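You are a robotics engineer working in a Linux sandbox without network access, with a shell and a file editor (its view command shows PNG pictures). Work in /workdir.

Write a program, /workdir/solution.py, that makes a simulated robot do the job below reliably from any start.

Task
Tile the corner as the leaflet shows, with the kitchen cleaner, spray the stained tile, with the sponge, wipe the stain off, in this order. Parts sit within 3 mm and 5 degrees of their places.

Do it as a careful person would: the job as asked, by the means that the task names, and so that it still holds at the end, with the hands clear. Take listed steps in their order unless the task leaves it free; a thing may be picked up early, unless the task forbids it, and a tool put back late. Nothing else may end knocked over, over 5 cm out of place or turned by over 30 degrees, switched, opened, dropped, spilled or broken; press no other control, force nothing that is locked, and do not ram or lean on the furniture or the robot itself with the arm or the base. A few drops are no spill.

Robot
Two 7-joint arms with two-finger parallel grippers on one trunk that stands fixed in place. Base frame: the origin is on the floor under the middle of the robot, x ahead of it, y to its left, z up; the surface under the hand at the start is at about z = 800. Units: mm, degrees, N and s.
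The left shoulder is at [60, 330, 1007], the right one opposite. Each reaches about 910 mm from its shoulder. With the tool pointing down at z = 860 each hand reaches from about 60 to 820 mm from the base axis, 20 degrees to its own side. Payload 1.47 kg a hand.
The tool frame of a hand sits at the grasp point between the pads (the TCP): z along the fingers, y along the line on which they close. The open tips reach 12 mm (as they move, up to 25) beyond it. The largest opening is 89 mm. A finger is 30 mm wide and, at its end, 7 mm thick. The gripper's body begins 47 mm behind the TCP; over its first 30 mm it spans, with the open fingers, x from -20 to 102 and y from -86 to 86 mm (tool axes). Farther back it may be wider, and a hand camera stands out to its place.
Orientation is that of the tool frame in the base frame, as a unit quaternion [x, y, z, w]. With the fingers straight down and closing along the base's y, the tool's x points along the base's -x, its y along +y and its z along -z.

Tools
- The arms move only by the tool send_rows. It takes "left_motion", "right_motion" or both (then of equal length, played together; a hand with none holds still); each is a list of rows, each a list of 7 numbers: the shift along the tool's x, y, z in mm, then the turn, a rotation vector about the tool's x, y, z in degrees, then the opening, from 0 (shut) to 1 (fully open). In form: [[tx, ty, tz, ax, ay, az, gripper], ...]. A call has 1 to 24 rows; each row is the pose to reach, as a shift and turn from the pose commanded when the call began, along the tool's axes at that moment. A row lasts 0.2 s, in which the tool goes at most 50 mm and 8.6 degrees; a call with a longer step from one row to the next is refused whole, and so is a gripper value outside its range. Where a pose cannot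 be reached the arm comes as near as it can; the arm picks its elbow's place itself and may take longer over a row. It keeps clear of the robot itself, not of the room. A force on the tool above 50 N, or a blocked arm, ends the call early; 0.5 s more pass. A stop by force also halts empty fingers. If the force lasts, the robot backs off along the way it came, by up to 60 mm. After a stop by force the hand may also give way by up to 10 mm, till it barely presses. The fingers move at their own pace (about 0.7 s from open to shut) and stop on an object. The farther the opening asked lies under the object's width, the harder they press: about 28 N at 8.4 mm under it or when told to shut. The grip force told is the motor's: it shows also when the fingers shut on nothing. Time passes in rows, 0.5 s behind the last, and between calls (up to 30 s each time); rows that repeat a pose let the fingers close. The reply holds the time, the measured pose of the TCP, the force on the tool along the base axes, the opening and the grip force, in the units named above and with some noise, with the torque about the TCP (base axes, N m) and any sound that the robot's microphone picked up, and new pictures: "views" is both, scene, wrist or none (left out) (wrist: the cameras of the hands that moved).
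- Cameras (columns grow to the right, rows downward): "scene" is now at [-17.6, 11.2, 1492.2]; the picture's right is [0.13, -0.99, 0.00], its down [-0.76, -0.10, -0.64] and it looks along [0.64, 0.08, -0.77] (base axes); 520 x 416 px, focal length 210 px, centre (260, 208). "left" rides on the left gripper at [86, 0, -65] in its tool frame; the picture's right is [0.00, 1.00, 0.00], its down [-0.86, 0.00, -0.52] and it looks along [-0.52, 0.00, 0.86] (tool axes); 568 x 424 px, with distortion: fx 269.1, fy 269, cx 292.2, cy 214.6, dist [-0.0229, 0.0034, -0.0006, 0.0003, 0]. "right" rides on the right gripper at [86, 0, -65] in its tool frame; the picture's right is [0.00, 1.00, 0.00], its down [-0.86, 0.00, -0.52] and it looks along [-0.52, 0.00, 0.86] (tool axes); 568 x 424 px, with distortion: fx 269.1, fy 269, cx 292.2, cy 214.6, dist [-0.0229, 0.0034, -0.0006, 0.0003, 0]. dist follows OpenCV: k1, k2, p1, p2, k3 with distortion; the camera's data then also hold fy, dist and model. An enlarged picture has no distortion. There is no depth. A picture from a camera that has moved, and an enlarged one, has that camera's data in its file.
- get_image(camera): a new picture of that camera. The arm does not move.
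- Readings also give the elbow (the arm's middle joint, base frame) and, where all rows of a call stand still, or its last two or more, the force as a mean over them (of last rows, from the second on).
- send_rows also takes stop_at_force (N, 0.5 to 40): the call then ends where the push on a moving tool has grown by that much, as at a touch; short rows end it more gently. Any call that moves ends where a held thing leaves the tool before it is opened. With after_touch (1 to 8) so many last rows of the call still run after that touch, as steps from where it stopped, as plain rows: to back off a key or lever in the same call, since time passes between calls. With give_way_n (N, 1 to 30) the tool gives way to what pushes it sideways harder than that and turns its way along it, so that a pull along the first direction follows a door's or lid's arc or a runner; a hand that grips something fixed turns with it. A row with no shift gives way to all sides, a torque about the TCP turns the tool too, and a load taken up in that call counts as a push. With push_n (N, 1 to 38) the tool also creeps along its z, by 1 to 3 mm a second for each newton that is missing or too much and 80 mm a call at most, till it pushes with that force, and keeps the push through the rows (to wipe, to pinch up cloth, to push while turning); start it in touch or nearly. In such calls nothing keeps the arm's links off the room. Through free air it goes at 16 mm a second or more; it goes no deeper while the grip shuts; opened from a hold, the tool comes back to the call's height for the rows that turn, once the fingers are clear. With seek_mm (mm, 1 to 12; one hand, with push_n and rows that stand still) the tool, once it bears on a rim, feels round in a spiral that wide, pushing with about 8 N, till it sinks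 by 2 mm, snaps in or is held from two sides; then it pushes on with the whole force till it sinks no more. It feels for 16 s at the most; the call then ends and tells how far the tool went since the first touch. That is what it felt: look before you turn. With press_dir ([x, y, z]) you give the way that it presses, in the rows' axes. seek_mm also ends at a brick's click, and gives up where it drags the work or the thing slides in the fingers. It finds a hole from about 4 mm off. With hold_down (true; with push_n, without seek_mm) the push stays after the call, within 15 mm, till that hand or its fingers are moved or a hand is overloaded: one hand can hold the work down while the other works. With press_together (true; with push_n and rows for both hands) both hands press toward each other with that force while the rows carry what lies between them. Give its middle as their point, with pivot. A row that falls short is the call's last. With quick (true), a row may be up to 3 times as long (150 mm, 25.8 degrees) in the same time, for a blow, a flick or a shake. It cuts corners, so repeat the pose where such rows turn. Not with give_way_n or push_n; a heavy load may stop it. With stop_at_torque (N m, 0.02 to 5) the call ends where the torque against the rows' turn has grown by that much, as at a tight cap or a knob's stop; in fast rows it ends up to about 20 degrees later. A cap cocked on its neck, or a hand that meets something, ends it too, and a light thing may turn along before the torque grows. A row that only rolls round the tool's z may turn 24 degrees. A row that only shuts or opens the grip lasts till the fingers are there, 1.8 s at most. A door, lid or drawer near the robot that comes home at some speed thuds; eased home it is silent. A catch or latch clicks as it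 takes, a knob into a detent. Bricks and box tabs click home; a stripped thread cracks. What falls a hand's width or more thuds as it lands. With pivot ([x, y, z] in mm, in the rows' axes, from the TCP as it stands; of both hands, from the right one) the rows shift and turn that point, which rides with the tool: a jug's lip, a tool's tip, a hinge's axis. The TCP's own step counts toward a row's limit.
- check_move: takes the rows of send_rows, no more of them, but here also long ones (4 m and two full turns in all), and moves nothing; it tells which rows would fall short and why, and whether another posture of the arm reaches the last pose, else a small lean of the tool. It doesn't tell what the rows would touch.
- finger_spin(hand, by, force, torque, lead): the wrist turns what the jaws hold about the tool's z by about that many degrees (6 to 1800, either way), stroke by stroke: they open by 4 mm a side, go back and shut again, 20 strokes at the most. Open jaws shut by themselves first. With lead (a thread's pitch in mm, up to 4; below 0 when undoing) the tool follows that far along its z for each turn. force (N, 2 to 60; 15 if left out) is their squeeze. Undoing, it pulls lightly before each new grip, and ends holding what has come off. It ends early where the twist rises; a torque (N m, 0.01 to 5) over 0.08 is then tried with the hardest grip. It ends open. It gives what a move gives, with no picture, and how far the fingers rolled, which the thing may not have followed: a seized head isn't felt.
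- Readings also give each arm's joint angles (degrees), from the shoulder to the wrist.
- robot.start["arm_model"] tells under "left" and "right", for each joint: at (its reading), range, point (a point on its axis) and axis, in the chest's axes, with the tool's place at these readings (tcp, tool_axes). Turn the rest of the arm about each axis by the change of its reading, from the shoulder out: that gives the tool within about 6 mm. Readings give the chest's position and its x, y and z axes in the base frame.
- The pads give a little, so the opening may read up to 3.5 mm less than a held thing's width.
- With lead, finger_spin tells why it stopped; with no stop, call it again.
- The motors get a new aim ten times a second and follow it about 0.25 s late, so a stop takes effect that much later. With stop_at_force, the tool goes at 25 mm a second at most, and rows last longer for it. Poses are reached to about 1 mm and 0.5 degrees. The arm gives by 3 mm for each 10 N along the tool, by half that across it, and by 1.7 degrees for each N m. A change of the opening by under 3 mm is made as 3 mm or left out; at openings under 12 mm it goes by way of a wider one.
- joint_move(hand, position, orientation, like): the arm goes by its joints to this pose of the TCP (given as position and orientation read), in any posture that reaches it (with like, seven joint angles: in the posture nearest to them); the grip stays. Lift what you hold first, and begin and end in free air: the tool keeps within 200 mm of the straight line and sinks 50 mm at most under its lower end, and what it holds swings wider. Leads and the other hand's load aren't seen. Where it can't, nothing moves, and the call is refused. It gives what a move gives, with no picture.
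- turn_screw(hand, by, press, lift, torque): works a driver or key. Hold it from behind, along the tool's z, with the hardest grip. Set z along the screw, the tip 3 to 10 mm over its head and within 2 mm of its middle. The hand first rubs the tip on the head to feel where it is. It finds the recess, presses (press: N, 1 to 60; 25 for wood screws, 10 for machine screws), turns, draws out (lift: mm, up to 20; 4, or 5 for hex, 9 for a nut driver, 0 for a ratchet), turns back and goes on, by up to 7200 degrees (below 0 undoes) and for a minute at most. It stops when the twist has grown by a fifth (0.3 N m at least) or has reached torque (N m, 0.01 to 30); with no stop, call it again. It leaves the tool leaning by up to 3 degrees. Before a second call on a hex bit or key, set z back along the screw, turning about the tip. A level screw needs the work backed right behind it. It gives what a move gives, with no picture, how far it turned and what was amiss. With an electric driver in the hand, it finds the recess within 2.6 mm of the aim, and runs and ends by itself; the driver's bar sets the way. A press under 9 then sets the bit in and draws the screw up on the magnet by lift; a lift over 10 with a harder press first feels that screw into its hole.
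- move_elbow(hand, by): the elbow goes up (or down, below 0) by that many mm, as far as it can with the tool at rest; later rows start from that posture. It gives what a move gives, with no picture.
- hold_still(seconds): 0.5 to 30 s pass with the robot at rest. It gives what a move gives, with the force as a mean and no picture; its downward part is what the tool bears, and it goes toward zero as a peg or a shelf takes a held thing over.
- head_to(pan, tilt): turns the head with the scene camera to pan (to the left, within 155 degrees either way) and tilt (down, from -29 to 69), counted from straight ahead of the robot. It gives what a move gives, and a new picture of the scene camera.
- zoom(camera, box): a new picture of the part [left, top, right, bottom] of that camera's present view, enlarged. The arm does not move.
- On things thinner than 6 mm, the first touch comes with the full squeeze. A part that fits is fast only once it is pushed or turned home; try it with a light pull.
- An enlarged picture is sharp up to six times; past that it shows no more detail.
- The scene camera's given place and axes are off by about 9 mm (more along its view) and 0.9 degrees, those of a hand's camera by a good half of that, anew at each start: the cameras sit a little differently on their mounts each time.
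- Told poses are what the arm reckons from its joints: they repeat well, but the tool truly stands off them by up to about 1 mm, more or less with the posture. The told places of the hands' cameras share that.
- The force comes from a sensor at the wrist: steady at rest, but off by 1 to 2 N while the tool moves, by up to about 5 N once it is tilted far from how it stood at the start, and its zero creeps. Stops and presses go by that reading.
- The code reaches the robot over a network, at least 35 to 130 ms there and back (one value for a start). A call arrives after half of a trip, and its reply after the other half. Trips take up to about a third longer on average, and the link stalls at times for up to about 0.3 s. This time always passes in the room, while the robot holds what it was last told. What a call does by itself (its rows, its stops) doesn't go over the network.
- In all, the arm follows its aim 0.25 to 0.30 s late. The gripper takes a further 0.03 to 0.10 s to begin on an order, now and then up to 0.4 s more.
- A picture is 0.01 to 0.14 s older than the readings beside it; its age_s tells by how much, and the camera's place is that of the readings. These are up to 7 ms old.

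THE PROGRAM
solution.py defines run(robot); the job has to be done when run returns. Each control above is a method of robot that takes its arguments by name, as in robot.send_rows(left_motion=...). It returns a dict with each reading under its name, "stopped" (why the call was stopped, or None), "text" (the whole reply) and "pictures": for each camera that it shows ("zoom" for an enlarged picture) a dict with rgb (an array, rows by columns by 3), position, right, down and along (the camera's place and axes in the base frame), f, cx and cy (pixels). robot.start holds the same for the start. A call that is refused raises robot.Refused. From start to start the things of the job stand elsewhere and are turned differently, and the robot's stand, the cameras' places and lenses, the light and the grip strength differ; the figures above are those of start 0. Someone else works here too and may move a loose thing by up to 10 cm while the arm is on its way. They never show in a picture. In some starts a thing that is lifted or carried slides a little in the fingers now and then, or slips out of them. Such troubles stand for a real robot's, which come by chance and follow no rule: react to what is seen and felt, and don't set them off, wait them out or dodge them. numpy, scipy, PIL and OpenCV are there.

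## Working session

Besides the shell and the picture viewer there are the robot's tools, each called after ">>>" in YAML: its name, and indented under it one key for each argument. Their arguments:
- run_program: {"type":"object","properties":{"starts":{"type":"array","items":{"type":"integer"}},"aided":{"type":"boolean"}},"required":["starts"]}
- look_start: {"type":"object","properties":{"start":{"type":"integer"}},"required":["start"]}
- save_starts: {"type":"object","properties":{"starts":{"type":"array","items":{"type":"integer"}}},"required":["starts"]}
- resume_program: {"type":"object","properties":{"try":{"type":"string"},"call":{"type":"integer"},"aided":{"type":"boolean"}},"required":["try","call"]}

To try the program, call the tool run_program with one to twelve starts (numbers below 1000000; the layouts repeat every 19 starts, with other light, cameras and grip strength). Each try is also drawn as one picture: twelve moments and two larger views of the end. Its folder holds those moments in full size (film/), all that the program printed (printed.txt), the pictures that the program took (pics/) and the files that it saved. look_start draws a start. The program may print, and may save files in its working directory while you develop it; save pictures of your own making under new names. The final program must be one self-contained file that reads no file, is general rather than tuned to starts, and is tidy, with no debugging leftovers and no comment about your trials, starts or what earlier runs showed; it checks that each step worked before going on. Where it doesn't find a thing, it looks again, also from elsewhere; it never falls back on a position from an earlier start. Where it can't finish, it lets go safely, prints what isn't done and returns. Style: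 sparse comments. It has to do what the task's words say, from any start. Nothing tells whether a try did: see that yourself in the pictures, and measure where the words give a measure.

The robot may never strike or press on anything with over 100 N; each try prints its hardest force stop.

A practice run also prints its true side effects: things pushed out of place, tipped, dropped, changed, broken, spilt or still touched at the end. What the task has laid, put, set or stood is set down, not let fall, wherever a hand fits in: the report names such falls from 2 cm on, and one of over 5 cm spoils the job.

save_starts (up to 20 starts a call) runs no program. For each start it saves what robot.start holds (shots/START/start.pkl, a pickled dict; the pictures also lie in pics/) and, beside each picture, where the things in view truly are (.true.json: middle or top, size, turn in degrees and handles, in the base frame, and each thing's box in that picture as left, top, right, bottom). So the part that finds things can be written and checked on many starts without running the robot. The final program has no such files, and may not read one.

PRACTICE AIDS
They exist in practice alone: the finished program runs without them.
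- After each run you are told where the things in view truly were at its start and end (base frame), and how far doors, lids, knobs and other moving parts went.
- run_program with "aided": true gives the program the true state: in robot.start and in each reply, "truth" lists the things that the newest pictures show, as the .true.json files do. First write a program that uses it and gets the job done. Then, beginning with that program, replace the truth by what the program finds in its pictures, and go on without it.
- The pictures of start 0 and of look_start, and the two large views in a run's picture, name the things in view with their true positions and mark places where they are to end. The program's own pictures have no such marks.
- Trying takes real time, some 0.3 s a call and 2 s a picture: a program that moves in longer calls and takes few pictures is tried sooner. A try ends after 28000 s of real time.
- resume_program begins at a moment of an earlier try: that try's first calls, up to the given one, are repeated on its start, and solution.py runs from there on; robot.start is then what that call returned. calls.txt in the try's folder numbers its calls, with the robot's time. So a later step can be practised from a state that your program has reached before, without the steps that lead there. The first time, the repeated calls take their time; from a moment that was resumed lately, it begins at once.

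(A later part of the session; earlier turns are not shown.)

```bash
cd /workdir; wc -l src/*.py; cat src/a_base.py src/b_arm.py
```

```text
   67 src/a_base.py
  181 src/b_arm.py
   88 src/c_eye.py
  103 src/d_panel.py
   77 src/dbg.py
   81 src/e_faces.py
  129 src/f_things.py
  173 src/m_floor.py
  139 src/n_skirting.py
  211 src/p_cleaner.py
   83 src/q_sponge.py
   31 src/z_run.py
 1363 total
from dataclasses import dataclass, replace
from itertools import product

import cv2
import numpy as np
from scipy import ndimage, optimize
from scipy.spatial.transform import Rotation

X, Y, Z = np.eye(3)


class Trouble(Exception):
    pass


class Slipped(Trouble):
    pass


def vec(*a):
    return np.array(a, float)


def unit(a):
    return a / np.linalg.norm(a, axis=-1, keepdims=True)


def wrap(a, period=360):
    return (a + period / 2) % period - period / 2


def rot(axis, deg):
    return turned(unit(vec(*axis)) * deg)


def turned(by):
    return Rotation.from_rotvec(by, degrees=True).as_matrix()


def turn_of(R):
    return Rotation.from_matrix(R).as_rotvec(degrees=True)


def azimuth(v):
    return np.degrees(np.arctan2(v[1], v[0]))


def level(heading):
    return rot(Z, heading) @ X


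def leaning(toward, deg):
    return rot(np.cross(Z, toward), deg)


def tool(heading, pitch=90):
    """Tool axes with the fingers pitched down from that heading and the camera on top."""
    return rot(Z, heading) @ rot(Y, pitch) @ vec((0, 0, 1), (0, -1, 0), (1, 0, 0))


def heading_of(R):
    return azimuth(R[:, 1]) + 90


def tip(opening):
    """How far the fingertips stand beyond the TCP."""
    return np.sqrt(55 ** 2 - (opening / 2 - 9) ** 2) - 30.2


class Arm:
    """One arm with its camera. Poses are in its work frame: the base's at first, later the panel's."""

    def __init__(self, robot, side):
        self.robot, self.side = robot, side
        self.sign = 1 if side == 'left' else -1
        self.origin, self.axes = np.zeros(3), np.eye(3)
        self.mount, self.neutral = np.zeros(6), np.zeros(3)
        self.read(robot.start)
        self.opening, self.pressing, self.held = self.width, False, None
        self.resync()
        chest = vec(*robot.start['chest axes']).T
        self.shoulder = chest @ robot.start['arm_model'][side]['point'][0] + robot.start['chest position']
        # The last joint tells which way round the wrist is wound.
        wound = -self.sign * (robot.start[side + '_joint angles'][6] - 20)
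        self.wound = -wound + wrap(heading_of(self.R) + wound)

    def local(self, p):
        return (vec(*p) - self.origin) @ self.axes

    def rebase(self, origin, yaw):
        turn = rot(Z, yaw)
        self.aim, self.aim_R, self.wound = (self.aim - origin) @ turn, turn.T @ self.aim_R, self.wound - yaw
        self.origin, self.axes = self.origin + self.axes @ origin, self.axes @ turn
        self.read(self.reply)

    def read(self, reply):
        self.reply = reply
        self.p = self.local(reply[self.side + '_position'])
        self.R = self.axes.T @ Rotation.from_quat(reply[self.side + '_orientation']).as_matrix()
        self.force = vec(*reply[self.side + '_ft_force']) @ self.axes
        self.width = reply[self.side + '_width']
        return reply

    def resync(self):
        self.aim, self.aim_R = self.p.copy(), self.R.copy()

    def short(self):
        return np.linalg.norm(self.p - self.aim) > 6 or np.linalg.norm(turn_of(self.R.T @ self.aim_R)) > 4

    def bearing(self, p):
        return azimuth(p - self.local(self.shoulder))

    def spare(self, p, R):
        """How many mm of reach the arm has left at this pose."""
        hand = R[:, 2]
        flange = p - 150 * hand - self.local(self.shoulder)
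        wrist = flange - 97 * hand - 76 * unit(flange - hand * (flange @ hand))
        return 649 - np.linalg.norm(wrist)

    def rows(self, way, step, turn):
        """Short steps through these poses, turning the way that keeps the wrist within its range."""
        rows, p, R = [], self.aim, self.aim_R
        h0 = self.wound + wrap(heading_of(R) - self.wound)
        for goal, G in way:
            near = h0 if np.linalg.norm(turn_of(R.T @ G)) < 30 else -50 * self.sign
            h1 = near + wrap(heading_of(G) - near)
            lean = rot(Z, -h0) @ R
            rest = turn_of(lean.T @ rot(Z, -h1) @ G)
            n = np.ceil(max(np.linalg.norm(goal - p) / step, (abs(h1 - h0) + np.linalg.norm(rest)) / turn, 1))
            for t in np.arange(1, n + 1) / n:
                h = h0 + (h1 - h0) * t
                rows.append((p + (goal - p) * t, rot(Z, h) @ lean @ turned(rest * t), h))
            p, R, h0 = goal, G, h1
        return rows

    def follow(self, way, opening=None, step=40, turn=8, **options):
        """Moves through these poses; True if the touch asked for ended the move."""
        if opening is not None:
            self.opening = opening
        rows = self.rows(way, step, turn)
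        for i in range(0, len(rows), 24):
            part = rows[i:i + 24]
            motion = [[*(self.aim_R.T @ (p - self.aim)).tolist(), *turn_of(self.aim_R.T @ R).tolist(),
                       min(float(self.opening) / 89, 1.0)] for p, R, _ in part]
            stopped = self.read(self.robot.send_rows(**{self.side + '_motion': motion}, views='none', **options))['stopped']
            self.aim, self.aim_R, self.wound = part[-1]
            loaded, self.pressing = self.pressing or 'push_n' in options, 'push_n' in options
            if self.short() and not (stopped or loaded):
                self.read(self.robot.hold_still(seconds=1))
            short = self.short()
            if stopped or short or loaded:
                self.resync()
            lost = stopped and 'left the tool' in stopped
            if self.held and (lost and self.side + ' hand' in stopped or self.width < 3):
                self.held = None
                raise Slipped(f'the {self.side} hand lost what it held')
            if lost:
                return self.follow(way[-1:] if i else way, None, step, turn, **options)
            if stopped and 'as much as was asked' in stopped:
                return True
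            if stopped:
                raise Trouble(f'the {self.side} arm was {stopped}')
            if short and not loaded:
                raise Trouble(f'the {self.side} arm could not reach its goal')
        return False

    def go(self, p, R=None, opening=None, **options):
        return self.follow([(vec(*p), self.aim_R if R is None else R)], opening, **options)

    def shift(self, by, **options):
        return self.go(self.aim + by, **options)

    def within(self, p, R):
        """This place, or the nearest one toward the shoulder that the arm reaches."""
        inward = unit((self.local(self.shoulder) - p) * (1, 1, 0))
        return next((q for q in (p + inward * d for d in range(0, 400, 10)) if self.spare(q, R) > 15), p)

    def hop(self, p, R, opening=None, height=165):
        """Up, across and down to a pose."""
        if self.aim[2] < height - 30:
            self.follow([(self.within(vec(*self.aim[:2], z), self.aim_R), self.aim_R)
                         for z in sorted({min(self.aim[2] + 100, height), height})])
        self.go(self.within(vec(*p[:2], height), R) if p[2] < height else p, R, opening)
        if p[2] < height:
            self.go(p, step=30)

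    def park(self):
        spot = self.local((300, 450 * self.sign, 1200))
        if np.linalg.norm(self.p - spot) > 20:
            self.hop(spot, tool(-90 * self.sign), 89, spot[2] - 60)

    def grip(self, opening):
        self.held, closing = None, opening < self.width
        self.go(self.aim, opening=opening)
        if closing and self.width > 3 and self.reply[self.side + '_finger_force'] > 3:
            self.held = self.aim, self.aim_R
        return self.width

    def set_down(self, p, R):
        """Carries what it holds over the walls to this pose and lets it go there."""
        self.hop(p + Z * 20, R, height=p[2] + 160)
        self.touch(p, force=4, step=2)
        self.let_go()

    def let_go(self):
        self.grip(min(self.width + 30, 89))
        self.shift(-self.aim_R[:, 2] * 50, step=15)

    def touch(self, goal, R=None, force=3.5, step=1, **options):
        """Goes toward a pose till it touches something."""
        step = max(step, np.linalg.norm(goal - self.aim) / 23.9)
        return self.go(goal, R, step=step, stop_at_force=force, **options)

    def feel(self, way, expected, beyond=3, **options):
        """Touches something about `expected` mm along that way; a stop well short of it is tried again."""
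        start = self.aim
        for _ in range(3):
            touched = self.touch(start + way * (expected + beyond), **options)
            if not touched or (self.p - start) @ way > expected - 1.5:
                break
        return touched

    def probe(self, point, R, above=9, beyond=4, wary=False):
        """The height at which the lowest corner of the shut fingers meets something about this point, or None."""
        corner = R @ vec(*(-np.sign(R[2, :2].round(2)) * (15, 7)), tip(0))
        if self.go(point - corner + Z * above, R, 0, step=20, **({'stop_at_force': 10} if wary else {})):
            self.shift(Z * 20)
            return None
        if not self.feel(-Z, above, beyond):
            return None
        height = self.p[2] + corner[2] - 0.4
        self.shift(Z * above, step=10)
        return height

    def look(self):
        return View(self, self.robot.get_image(camera=self.side)['pictures'][self.side])

    def look_from(self, p, R, opening=89, height=165):
        """Takes a picture from this pose, or from as near to it as the arm reaches."""
        self.hop(self.within(p, R), R, opening, height)
        return self.look()


def gaze(target, R, distance, up=0):
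    """The pose from which a hand's camera has this target in the middle of its picture, or so many degrees above it."""
    return target - R @ (vec(86, 0, -65) + rot(Y, up) @ vec(-0.52, 0, 0.86) * distance), R
```

```bash
cd /workdir; cat src/p_cleaner.py src/q_sponge.py src/z_run.py
```

```text
COUNTER, GLAZE = -35, BACK - THICK
SHELF, STAIN, NOZZLE, TRIGGER = vec(390, -400, COUNTER), vec(GLAZE, 0, 38), vec(58, 0, 259), vec(15, 0, 204)
READY = 25  # The nozzle's heading at which the right hand gets round the bottle from behind.


@dataclass
class Thing:
    """Where a thing was last seen, and where it was first taken from."""
    p: np.ndarray
    yaw: float = 0
    home: tuple = None

    def taken(self):
        self.home = self.home or (self.p, self.yaw)

    def is_at(self, p, yaw, period=360):
        return np.linalg.norm(self.p - p) < 20 and abs(wrap(self.yaw - yaw, period)) < 12


@dataclass
class Grasp:
    """A hold on the cleaner, in its own frame: the origin under its neck, x along its nozzle."""
    point: np.ndarray
    angle: float
    pitch: float
    opening: float
    width: float
    swerve: float = 0  # Coming in from one side keeps the wrist from straightening and flipping over.

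    def at(self, foot, heading):
        return foot + rot(Z, heading) @ self.point, tool(heading + self.angle, self.pitch)

    def way_in(self, arm, foot, heading):
        p, R = self.at(foot, heading)
        steep = tool(heading + self.angle - self.swerve, 60)
        above = arm.within(vec(*(p - R[:, 2] * 130)[:2], foot[2] + 345), steep)
        low = p - R[:, 2] * 110 + Z * 50, tool(heading + self.angle - self.swerve / 2, self.pitch + self.swerve / 2)
        return [(above, steep), *[low] * int(self.pitch < 35), (p - R[:, 2] * 75, R)]


def by_collar(angle):
    return Grasp(Z * 210 - level(angle) * 12, angle, 42 if abs(angle) > 75 else 28, 43, 32)


def by_head(angle, pitch):
    return Grasp(Z * 256 - level(angle) * 8, angle, pitch, 60, 24)


BY_BODY = Grasp(vec(-16, 0, 112), 0, 15, 89, 56, 40)  # Held here, the bottle balances when it is tipped.


def sight_cleaner(arm, near, distance=230):
    """The foot and heading of the cleaner, seen from two sides and from close by."""
    for offset in ((0, 0, 0), (-30, 130, 0), (-30, -130, 0), (-150, 0, 0)):
        foot = near + offset
        for _ in range(4):
            target = foot + Z * 235
            views = [arm.look_from(*gaze(target, tool(arm.bearing(target) + side, 50), distance, 21), height=foot[2] + 330)
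                     for side in (-24, 24)]
            found = spot_cleaner(views, foot, (150, 170))
            if found is None:
                break
            old, foot = foot, vec(*found[0][:2], near[2])
            if distance < 300 and np.linalg.norm(foot - old) < 25:
                return foot, found[1]
            distance = 230
        distance = 330
    raise Trouble('the kitchen cleaner was not found standing')


def take_cleaner(arm, grasp, cleaner):
    above, *way = grasp.way_in(arm, cleaner.p, cleaner.yaw)
    arm.go(*above, grasp.opening)
    arm.follow(way, step=30)
    p, R = grasp.at(cleaner.p, cleaner.yaw)
    if arm.touch(p, R, force=4, step=5) or abs(arm.grip(0) - grasp.width) > 4:
        raise Slipped('the cleaner could not be taken')
    cleaner.taken()
    arm.go(p + Z * 16, step=8)


def leave_cleaner(arm, grasp):
    arm.grip(grasp.opening)
    heading = heading_of(arm.aim_R) - grasp.angle
    out = grasp.way_in(arm, arm.aim - rot(Z, heading) @ grasp.point, heading)[::-1]
    arm.go(*out[0], step=12)
    arm.follow(out[1:], step=30)


def set_cleaner(arm, grasp, foot, heading):
    p, R = grasp.at(foot, heading)
    arm.go(p + Z * 30, R, step=12, turn=5)
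    if not arm.touch(p - Z * 12, force=6):
        raise Trouble('the cleaner found nothing to stand on')
    leave_cleaner(arm, grasp)


def carry_cleaner(arm, grasp, cleaner, goal):
    """Takes the cleaner to another foot and heading, over the walls if that is far."""
    take_cleaner(arm, grasp, cleaner)
    (p, P), (q, Q) = grasp.at(cleaner.p, cleaner.yaw), grasp.at(*goal)
    if np.linalg.norm(p - q) > 150:
        high = WALL_TOP + 40 + grasp.point[2]
        over = [vec(*(r - level(arm.bearing(r)) * 50 * (foot[2] < 0))[:2], high) for r, foot in ((p, cleaner.p), (q, goal[0]))]
        arm.follow([(p + Z * 60, P), (over[0], P), (over[1], Q), (q + Z * 60, Q)], step=20, turn=4)
    set_cleaner(arm, grasp, *goal)


def far_grasp(arm, foot, heading):
    """How to hold the cleaner at arm's length: by its collar, or by its head if the trigger is in the way."""
    angle = wrap(arm.bearing(foot) - heading)
    return by_collar(np.clip(angle - 15, -95, 95)) if abs(angle) < 125 else by_head(180, 40)


def next_move(arm, foot, heading, goal, wanted):
    """The grasp, foot and heading that bring the cleaner nearer to its goal. On the panel the hand keeps to easy headings."""
    if foot[2] == COUNTER:
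        grasp = far_grasp(arm, foot, heading)
        if goal[2] == COUNTER:
            return grasp, goal, wanted
        easy = arm.bearing(goal) + 28 - grasp.angle
        return grasp, goal, easy + np.clip(wrap(wanted - easy), -58, 58)
    if goal[2] == COUNTER:
        grasp = far_grasp(arm, goal, wanted)
        off = wrap(arm.bearing(foot) + 28 - grasp.angle - heading)
        if abs(off) < 70:
            return grasp, goal, wanted
        goal, wanted = foot, heading + off - np.sign(off) * 50
    angle = min((0, 180), key=lambda a: max(abs(wrap(h + a - arm.bearing(goal))) for h in (heading, wanted)))
    return by_head(angle, 60), goal, wanted


def bring_cleaner(arm, cleaner, goal, wanted):
    """Moves the cleaner till it is seen standing at the goal with about the wanted heading."""
    for _ in range(10):
        if cleaner.is_at(goal, wanted):
            return
        grasp, *to = next_move(arm, cleaner.p, cleaner.yaw, goal, wanted)
        try:
            carry_cleaner(arm, grasp, cleaner, to)
            near = to[0]
        except Slipped:
            near = min(cleaner.p, to[0], key=lambda p: np.linalg.norm((p - arm.p)[:2]))
            leave_cleaner(arm, grasp)
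        cleaner.p, cleaner.yaw = sight_cleaner(arm, near)
    raise Trouble('the cleaner could not be brought to its place')


def squeeze(arm, p, R):
    """Works the trigger at this pose; tells how often it clicked."""
    back, clicks = arm.aim, 0
    if not arm.touch(p, R, force=8, step=8):
        for _ in range(4):
            arm.grip(0)
            clicks += 'click' in arm.reply['text']
            arm.grip(76)
    arm.go(back, step=20)
    return clicks


def spray(right, left, cleaner):
    """Tips the cleaner toward the stain with one hand while the other works its trigger; tells how often it sprayed."""
    B = rot(Z, np.degrees(np.arcsin((right.origin[1] - 75) / 350))) @ rot(Y, 50)
    tipped, grasp, clicks = STAIN - B @ (NOZZLE + X * 190), BY_BODY, 0
    take_cleaner(right, grasp, cleaner)
    p, R = grasp.at(cleaner.p, cleaner.yaw)
    aside = vec(p[0] - 120, (tipped + B @ grasp.point)[1] - 15, 185), tool(10, 35)
    right.follow([(p + Z * 35, R), aside, (tipped + B @ grasp.point, B @ tool(0, grasp.pitch))], step=15, turn=4)
    Q = B @ tool(-90, 20)
    q = tipped + B @ TRIGGER - Q[:, 2] * 10
    way = [(q - Q[:, 2] * 120 + Z * 100, tool(-100, 70)), (q - Q[:, 2] * 95, Q)]
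    try:
        left.follow(way, 80)
        for _ in range(4):
            found = spot_held(left.look(), tipped, B)
            if found is None:
                break
            grasp = replace(grasp, point=(right.aim - found[0]) @ B @ rot(Y, found[1]), pitch=grasp.pitch - found[1])
            right.go(tipped + B @ grasp.point, B @ tool(0, grasp.pitch), step=5, turn=2)
            if np.linalg.norm(found[0] + B @ rot(Y, found[1]) @ TRIGGER - tipped - B @ TRIGGER) < 6:
                clicks += squeeze(left, q, Q)
            if clicks > 2:
                break
    finally:
        left.go(*way[0])
        left.park()
        if right.held:
            p, R = grasp.at(cleaner.p, cleaner.yaw)
            right.follow([aside, (p + Z * 35, R)], step=15, turn=4)
            set_cleaner(right, grasp, cleaner.p, cleaner.yaw)
    return clicks


def spray_stain(right, left, cleaner):
    """Fetches the cleaner onto the tiled floor, where it can be taken by its body, sprays and puts it back."""
    cleaner.p, cleaner.yaw = sight_cleaner(right, cleaner.p, 330)
    stand, clicks = vec(-6, np.clip(40 - right.origin[1], -60, 100), TILE), 0
    for _ in range(4):
        bring_cleaner(right, cleaner, stand, READY)
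        try:
            clicks += spray(right, left, cleaner)
        except Slipped:
            leave_cleaner(right, BY_BODY)
        cleaner.p, cleaner.yaw = sight_cleaner(right, stand)
        if clicks > 2:
            break
    bring_cleaner(right, cleaner, *cleaner.home)
    if not clicks:
        raise Trouble('the cleaner would not spray')


SPONGE = 90, 60, 32


def sight_sponge(arm, near):
    """The middle of the sponge's top and its yaw."""
    for offset in ((0, 0, 0), (-20, 110, 0), (-20, -110, 0), (110, 0, 0), (-110, 0, 0)):
        p = near + offset
        for _ in range(4):
            view = arm.look_from(*gaze(p, tool(arm.bearing(p), 45), 300), height=200)
            found = spot_sponge(view, p, (190, 190))
            if found is None:
                break
            old, p = p, found[0]
            if np.linalg.norm(p - old) < 25:
                return found
    raise Trouble('the sponge was not found')


def sponge_hold(arm, top, yaw, cleaner):
    """The hand's pose on the sponge: tipped back, which lifts the camera over the wall, and leaning away from the cleaner."""
    away = (top - cleaner) * (1, 1, 0)
    bearing = arm.bearing(top) - 45
    R = leaning(unit(away), np.clip((150 - np.linalg.norm(away)) / 2.5, 0, 12)) @ tool(bearing + wrap(yaw - bearing, 180), 65)
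    return top - Z * 20 - R[:, 2] * tip(45), R


def scrub(arm):
    """Rubs the end of the sponge to and fro over the stain."""
    R = tool(0, 65)
    p = vec(GLAZE - SPONGE[0] / 2, 0, TILE + 4 + SPONGE[2] - 20) - R[:, 2] * tip(45)
    arm.hop(p - X * 16, R, height=190)
    if not arm.feel(X, 16, 14, force=3):
        raise Slipped('the sponge did not meet the tile')
    for _ in range(2):
        strokes = [(0, 35, 0), (0, -35, 0), (0, -35, 11), (0, 35, 11), (0, 35, 22), (0, -35, 22), (0, 0, 0)]
        start = vec(arm.aim[0], *p[1:])
        arm.follow([(start + d, R) for d in strokes], step=18, push_n=6, press_dir=(R.T @ X).tolist())
    arm.go(p - X * 30 + Z * 20, R, step=15)
    arm.shift(-X * 5)


def wipe_stain(arm, sponge, cleaner):
    """Takes the sponge, scrubs the stain and lays the sponge back, till it is seen lying there."""
    near, wiped = sponge.p, False
    for _ in range(7):
        sponge.p, sponge.yaw = sight_sponge(arm, near)
        if wiped and sponge.is_at(*sponge.home, 180):
            return
        p, R = sponge_hold(arm, sponge.p, sponge.yaw, cleaner.p)
        try:
            arm.hop(p + Z * 45, R, 74, height=190)
            if arm.touch(p, force=8, step=5) or not (arm.grip(42) and arm.held):
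                raise Slipped('the sponge could not be taken')
            sponge.taken()
            arm.shift(Z * 45, step=10)
            if not wiped:
                scrub(arm)
                wiped = True
            near, yaw = sponge.home
            turn = rot(Z, wrap(yaw - sponge.yaw, 180))
            arm.set_down(near + turn @ (p - sponge.p), turn @ R)
        except Slipped:
            near = vec(*arm.p[:2], (TILE if abs(arm.p[0]) < BACK and abs(arm.p[1]) < -SIDE else COUNTER) + SPONGE[2])
            arm.let_go()
    raise Trouble('the sponge could not be handled')


def stain_left(arm):
    view = arm.look_from(vec(-70, 0, 105), tool(180))
    return stain(view, vec(GLAZE, 0, SEATED_TOP - HEIGHT / 2), vec(-Y, Z, -X).T)


def clean_tile(right, left):
    cleaner, sponge = Thing(SHELF), Thing(vec(240, -335, COUNTER + SPONGE[2]))
    for _ in range(3):
        spray_stain(right, left, cleaner)
        wipe_stain(right, sponge, cleaner)
        right_skirting(right, Slot(vec(BACK, 0, RIB), -X, Y))
        if stain_left(right) < STAINED:
            return
    raise Trouble('the stain would not come off')


def find_work(right, left):
    right.park()
    find_panel(left)
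    left.park()
    find_panel(right, (left.origin, azimuth(left.axes[:, 0])))


def tile_floors(right, left):
    for cell in CELLS:
        arm, other = (right, left) if cell.hand == 'right' else (left, right)
        other.park()
        tile_floor(arm, cell)


def run(robot):
    right, left = Arm(robot, 'right'), Arm(robot, 'left')
    steps = [('finding the panel', lambda: find_work(right, left)), ('tiling the floor', lambda: tile_floors(right, left)),
             ('setting the skirting', lambda: tile_walls(right)), ('spraying and wiping the stain', lambda: clean_tile(right, left))]
    try:
        while steps:
            steps[0][1]()
            steps.pop(0)
    except (Trouble, robot.Refused) as trouble:
        print(f'Not done: {", ".join(name for name, _ in steps)} ({trouble}).')
    for arm in (left, right):
        try:
            if arm.held:
                arm.set_down(*arm.held)
            arm.park()
        except (Trouble, robot.Refused) as trouble:
            print(f'The {arm.side} hand could not be cleared ({trouble}).')
```

```bash
cd /workdir; cat src/m_floor.py src/n_skirting.py
```

```text
WHITE, GREY = (113, 55), (113, 35.7)
TILE, SUPPLY, DEPTH = 10, -6, 9.5


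@dataclass
class Cell:
    """A floor cell. Its tile is fed, tipped by `roll`, into the corner that lies toward `along` and `across`."""
    hand: str
    size: tuple
    middle: np.ndarray
    along: np.ndarray
    across: np.ndarray
    heading: float
    roll: float

    def tipped(self, pitch):
        return leaning(self.along, pitch) @ leaning(self.across, self.roll) @ tool(self.heading)


CELLS = [Cell('right', WHITE, -Y * 145, X, Y, 180, 25), Cell('right', WHITE, -Y * 87, X, Y, 180, 8),
         Cell('left', WHITE, Y * 87, X, Y, -180, 7), Cell('left', WHITE, Y * 145, X, Y, -180, 8),
         Cell('left', GREY, X * PITCH / 3, -Y, -X, -90, 26), Cell('left', GREY, X * 0, -Y, -X, -90, 10),
         Cell('right', GREY, -X * PITCH / 3, Y, -X, 90, 10)]


def in_a_cell(p, yaw):
    return any(np.linalg.norm((p - cell.middle)[:2]) < 16 and abs(wrap(yaw - azimuth(cell.along), 180)) < 13 for cell in CELLS)


def loose_tiles(view, size, centre, half, step):
    """Tiles of this size that lie outside the cells, as (middle of the top, yaw), the clearest first."""
    found = sorted(((*item, kind) for kind in (WHITE, GREY)
                    for item in rectangles(view, kind, centre, half, range(0, 180, 6), glazed, step)), key=lambda item: -item[0])
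    tiles = []
    for i, (score, p, yaw, kind) in enumerate(found):
        rival = any(np.linalg.norm(p - other[1]) < 30 for other in found[:i])
        if kind == size and score > 0.45 and not rival and not in_a_cell(p, yaw):
            p, R, share = fit_face([view], size, p, rot(Z, yaw), (10, 0.1, 0.1, 30))
            if share.mean() > 0.6 and -25 < p[2] < 30:
                tiles.append((p, azimuth(R[:, 0])))
    return tiles


def tile_guesses(arm, size, near):
    """Where tiles of this size seem to lie: near where one was lost, else on the arm's own side, else anywhere."""
    if near is not None:
        view = arm.look_from(*gaze(vec(*near[:2], SUPPLY), tool(-90 * arm.sign, 70), 270))
        yield from loose_tiles(view, size, vec(*near[:2], TILE), (110, 110), 1.5)
    across = []
    for x, y, heading in ((-45, 245, 90), (-90, 40, 110), (-50, 290, 30), (-90, -100, 90), (-120, 200, 150)):
        centre = vec(x, y * arm.sign, SUPPLY)
        view = arm.look_from(*gaze(centre, tool(-heading * arm.sign, 62), 340))
        for p, yaw in sorted(loose_tiles(view, size, centre, (170, 230), 2), key=lambda tile: -tile[0][1] * arm.sign):
            if abs(p[0]) < BACK and abs(p[1]) < -SIDE:
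                continue
            if (p[1] - 65) * arm.sign > 0:
                yield p, yaw
            else:
                across.append((p, yaw))
    yield from across


def tile_hold(arm, p, yaw):
    """The hand's axes for a tile: the way round that suits the wrist, and leaning away from the rack."""
    middle = arm.bearing(p) - 65 * arm.sign
    return leaning(-X, 4 * (p[1] < SIDE - 50)) @ tool(middle + wrap(yaw - middle, 180))


def sight_tile(arm, size, p, yaw):
    """Hovers over a supposed tile till it lies right under the hand; None if there is none."""
    for _ in range(4):
        if arm.spare(p + Z * 165, tile_hold(arm, p, yaw)) < 5:
            return None
        view = arm.look_from(p + Z * 112, tile_hold(arm, p, yaw), size[1] + 16)
        tiles = loose_tiles(view, size, p, (100, 100), 1.5)
        if not tiles:
            return None
        old, (p, yaw) = p, min(tiles, key=lambda tile: np.linalg.norm(tile[0] - p))
        if np.linalg.norm((p - old)[:2]) < 15:
            return view, p, yaw
    return None


def pick_tile(arm, size, near):
    """Takes a tile by its long sides; returns where the middle of its top is in the tool's axes."""
    for guess in tile_guesses(arm, size, near):
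        sighting = sight_tile(arm, size, *guess)
        if sighting is None:
            continue
        view, p, yaw = sighting
        R = tile_hold(arm, p, yaw)
        # The narrow tiles lie by the basin: held off their middle, they keep the camera clear of it.
        hold = vec(25 * (size == GREY), 0, tip(size[1]) - DEPTH)
        top = arm.probe(p - R[:, 0] * hold[0], R, beyond=7, wary=True)
        if top is None or abs(top - p[2]) > 7:
            continue
        p, face, _ = fit_face([view], size, vec(*p[:2], top), rot(Z, yaw), (0.01, 0.1, 0.1, 30))
        R = tile_hold(arm, p, azimuth(face[:, 0]))
        arm.go(p - R @ (hold + Z * (DEPTH + 5)), R)
        arm.grip(size[1] + 7)
        if arm.feel(R[:, 2], DEPTH + 5, 0, force=7, step=3):
            hold[2] = (p - arm.p) @ R[:, 2]
        if hold[2] < tip(size[1]) - 4 and abs(arm.grip(0) - size[1]) < 3.5:
            return hold
        arm.grip(size[1] + 6)
        arm.shift(Z * 30)
    raise Trouble('no floor tile for the next cell could be taken')


def lay_tile(arm, cell, hold):
    """Dips a corner of the tile into its cell, feels for the two ribs there and lets it down."""
    (length, width), u, v = cell.size, cell.along, cell.across
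    flat, R = tool(cell.heading), cell.tipped(6.5 if cell.roll < 15 else 9)
    corner = hold + flat.T @ (u * length / 2 + v * width / 2 - Z * TILE)
    p = cell.middle + u * (length / 2 - 3) + v * (width / 2 - 2 - 3.5 * np.tan(np.radians(cell.roll))) + Z * 1.5 - R @ corner
    clear = v * 60 * (cell.roll > 15)
    start, held = arm.aim, arm.aim_R
    arm.go(vec(*(start - held[:, 2] * 65)[:2], 70), step=10)
    arm.follow([(vec(min(start[0], -35), max(start[1], -120), 70), held), (vec(*(p + clear)[:2], 70), flat),
                (p + clear * 0.3 + Z * 24, R), (p + Z * 14, R)], step=25)
    arm.go(p + Z * 9, step=5)
    arm.feel(-Z, 10.5, 3, force=3)
    arm.shift(Z * 1.8)
    arm.feel(u, 3.5, force=3, step=0.6)
    arm.feel(v, 2.5, 4, force=3, step=0.6)
    arm.grip(width + 4)
    arm.shift(-arm.R[:, 2] * 25, step=10)


def drag(arm, cell, downhill):
    """Slides a tile off a rib by pressing on its raised side with the flat ends of the shut fingers."""
    held, white = arm.aim_R, cell.size == WHITE
    R, room = tool(-arm.sign * (90 if white else 180)), ((-45, -12, 0), (15, 12, 0)) if white else ((-4, -45, 0), (2, 45, 0))
    p = cell.middle + np.clip(-50 * downhill, *room) + Z * (TILE + tip(0))
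    arm.go(arm.aim - held[:, 2] * 90, step=30)
    arm.follow([(p + Z * 100, R), (p + Z * 16, R)], step=30)
    if arm.touch(p - Z * 4):
        arm.follow([(arm.aim, R)] * 6 + [(arm.aim + downhill * 9, R)], step=0.5, push_n=7)
    arm.shift(Z * 100, step=20)
    arm.go(cell.middle - held[:, 2] * 130, held)


def seat_tile(arm, cell):
    """Feels whether the tile lies flat in its cell, and drags it off a rib that it rests on; False if it lies elsewhere."""
    R, u, v = cell.tipped(5.5), cell.along, cell.across
    for attempt in range(6):
        heights = [arm.probe(cell.middle + Z * TILE + d, R, 12, 6) for d in (0, -u * 42, v * cell.size[1] * 0.33)]
        if None in heights or max(heights) > TILE + 10:
            return False
        middle, end, side = heights
        if max(heights) < TILE + 2.2 and np.ptp(heights) < 0.9:
            return True
        downhill = u * (end - middle) / 0.37 + v * (middle - side) / 0.33
        drag(arm, cell, unit(downhill + rot(Z, 90 * attempt) @ (u + v) * 0.5))
    raise Trouble('a floor tile would not lie flat in its cell')


def tile_floor(arm, cell):
    near = None
    for _ in range(6):
        try:
            lay_tile(arm, cell, pick_tile(arm, cell.size, near))
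        except Slipped:
            near = arm.p
            continue
        seated = seat_tile(arm, cell)
        arm.go(arm.aim - arm.aim_R[:, 2] * 90, step=30)
        if seated:
            return
        near = cell.middle
    raise Trouble('a floor tile would not go into its cell')


RACK, LENGTH, HEIGHT, THICK, SEATED_TOP = vec(-66, -302, 81), 113, 105, 9, 90.5
STAINED = 50


@dataclass
class Slot:
    """A slot at the foot of a wall. Its tile is fed, leaning `out`, into the end that lies toward `along`."""
    foot: np.ndarray
    out: np.ndarray
    along: np.ndarray
    filled: bool = False

    @property
    def edge(self):
        return self.foot + self.out * THICK + Z * (SEATED_TOP - RIB)

    def upright(self, arm):
        """The steepest hand that reaches the slot."""
        hands = [tool(azimuth(self.out) - 90, pitch) for pitch in (90, 75, 60, 50)]
        return next((R for R in hands if arm.spare(self.foot + Z * 140, R) > 15), hands[-1])

    def hemmed(self, slots):
        return any(slot.filled and np.allclose(slot.foot, self.foot + self.along * PITCH) for slot in slots)


def sight_skirting(arm, near):
    """The middle of the top edge of the foremost tile in the rack, its yaw, and whether it is stained."""
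    for offset in ((0, 0, 0), (-40, 20, 20), (50, -20, 0), (0, 70, 30), (0, -70, 30)):
        p = near + offset
        for _ in range(3):
            view = arm.look_from(p + vec(-50, 0, 64), tool(180))
            found = spot_standing(view, vec(*p[:2], RACK[2]), (110, 80))
            if found is None:
                break
            middle, R = found
            old, p = p, vec(*(middle - R[:, 2] * THICK / 2)[:2], RACK[2])
            if np.linalg.norm(p - old) < 15:
                return p, azimuth(-R[:, 2]), stain(view, middle, R) > STAINED
    raise Trouble('no skirting tile was found in the rack')


def pick_skirting(arm, top, R):
    """Takes a tile by its upper edge; returns where the middle of its lower edge is in the tool's axes, or None."""
    p = top - Z * (12 - 8 * abs(R[2, 0])) - R[:, 2] * tip(THICK)
    arm.hop(p + Z * 25, R, 25, height=p[2] + 50)
    if arm.touch(p, force=6, step=4) or abs(arm.grip(0) - THICK) > 3.5:
        arm.grip(25)
        arm.shift(Z * 40)
        return None
    return R.T @ (top - Z * HEIGHT - arm.p)


def stand_skirting(arm, slot, upright, hold, hemmed):
    """Sets the tile's lower edge against the wall, dips one corner into the slot, levels it and lets it slide home."""
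    u, n = slot.along, slot.out
    spot = slot.foot + n * 38 + Z * (TILE - RIB + 14) - upright @ hold
    high = WALL_TOP + 18 - (upright @ hold)[2]
    arm.follow([(arm.aim + Z * 30, arm.aim_R)], step=12)
    arm.follow([(vec(*arm.aim[:2], high), arm.aim_R), (vec(*(spot + n * 30)[:2], high), upright), (spot, upright)], step=25, turn=6)
    if not arm.feel(-Z, 14, 4):
        raise Slipped('the skirting tile is not in the hand')
    hold = upright.T @ vec(*(upright @ hold)[:2], TILE + 0.4 - arm.p[2])
    arm.shift(Z * 12)

    def pose(along, out, up, roll):
        M = leaning(n, 7) @ leaning(u, roll)
        corner = slot.foot + u * (LENGTH / 2 + along) + n * out + Z * up
        return corner - M @ (u * LENGTH / 2 - n * THICK / 2 + upright @ hold), M @ upright

    room, roll = (0, 1.5) if hemmed else (2, 3)
    for nudge, press in ((0, 1.5), (-2.5, 2.5), (0, 3.5), (-5, 3.5), (2.5, 3.5)):
        arm.follow([pose(nudge + room, 12, 14, roll), pose(nudge + room, 4, 13, roll)], step=10, turn=3)
        arm.resync()
        arm.follow([pose(nudge + room, -press, 12, roll), pose(nudge - 2, -press, 6, roll)], step=2)
        arm.touch(*pose(nudge - 2, -press, -2, roll), force=5)
        if arm.p[2] < pose(0, 0, -1, roll)[0][2]:
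            arm.go(*pose(nudge - 2, -0.3, -2, roll))
            arm.touch(*pose(nudge - 2, -0.3, -6.5, roll), force=2.5, step=0.5)
            if arm.p[2] < pose(0, 0, -4.3, roll)[0][2]:
                arm.follow([pose(nudge + 2.2, -0.3, -5.5, roll), pose(nudge + 1.8, -0.3, -5.5, 0.5)], step=1, turn=0.5)
                arm.grip(14)
                arm.shift(Z * 40, step=10)
                return
        arm.go(*pose(nudge, 0, 14, roll), step=3, turn=1)
    raise Trouble('a skirting tile would not go into its slot')


def right_skirting(arm, slot):
    """Brings the shut fingers close to the tile's glaze, so that it tips back if it leans out."""
    n = slot.out
    R = leaning(n, 25) @ slot.upright(arm)
    front = slot.edge + n * 9 - Z * 12 - R[:, 2] * tip(0)
    arm.follow([(front + n * 20 + Z * 45, R), (front + n * 20, R)], 0, step=20)
    arm.touch(front, step=2)
    arm.go(front + n * 4, step=1)
    arm.go(front + n * 15 + Z * 60, step=15)


def seat_skirting(arm, slot):
    """Feels whether the tile is down, and drags it off a divider that it rests on; False if the slot is empty."""
    R, u, edge = leaning(slot.out, 25) @ slot.upright(arm), slot.along, slot.edge + slot.out * 6
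    for attempt in range(6):
        height = arm.probe(edge, R, 22, 8)
        if height is None:
            return False
        if height < SEATED_TOP + 2.5:
            right_skirting(arm, slot)
            return True
        ahead, behind = (arm.probe(edge + way * 30, R, 25, 8) or 0 for way in (u, -u))
        downhill = u * np.sign(behind - ahead + rot(Z, 120 * attempt)[1, 0])
        arm.shift((u - downhill) * 30)
        if arm.touch(arm.aim - Z * 30):
            arm.follow([(arm.aim, R)] * 5 + [(arm.aim + downhill * 34, R)], step=2, push_n=7)
        arm.shift(Z * 40, step=5)
    raise Trouble('a skirting tile would not sink into its slot')


def tile_walls(arm):
    slots = [*(Slot(vec(BACK, i * PITCH, RIB), -X, Y * (i or 1)) for i in (0, 1, -1)), Slot(vec(0, SIDE, RIB), Y, -X)]
    near, failures = RACK, 0
    while not all(slot.filled for slot in slots):
        top, yaw, stained = sight_skirting(arm, near)
        slot = next((slot for slot in slots[not stained:] if not slot.filled), slots[0])
        upright, near = slot.upright(arm), top
        try:
            hold = pick_skirting(arm, top, rot(Z, 180 + yaw - azimuth(slot.out)) @ upright)
            if hold is None:
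                raise Slipped('a skirting tile could not be taken')
            stand_skirting(arm, slot, upright, hold, slot.hemmed(slots))
        except Slipped:
            failures += 1
            if failures > 6:
                raise
            continue
        if not seat_skirting(arm, slot):
            raise Trouble('a skirting tile does not sit in its slot')
        slot.filled, near = True, top + X * 48
```

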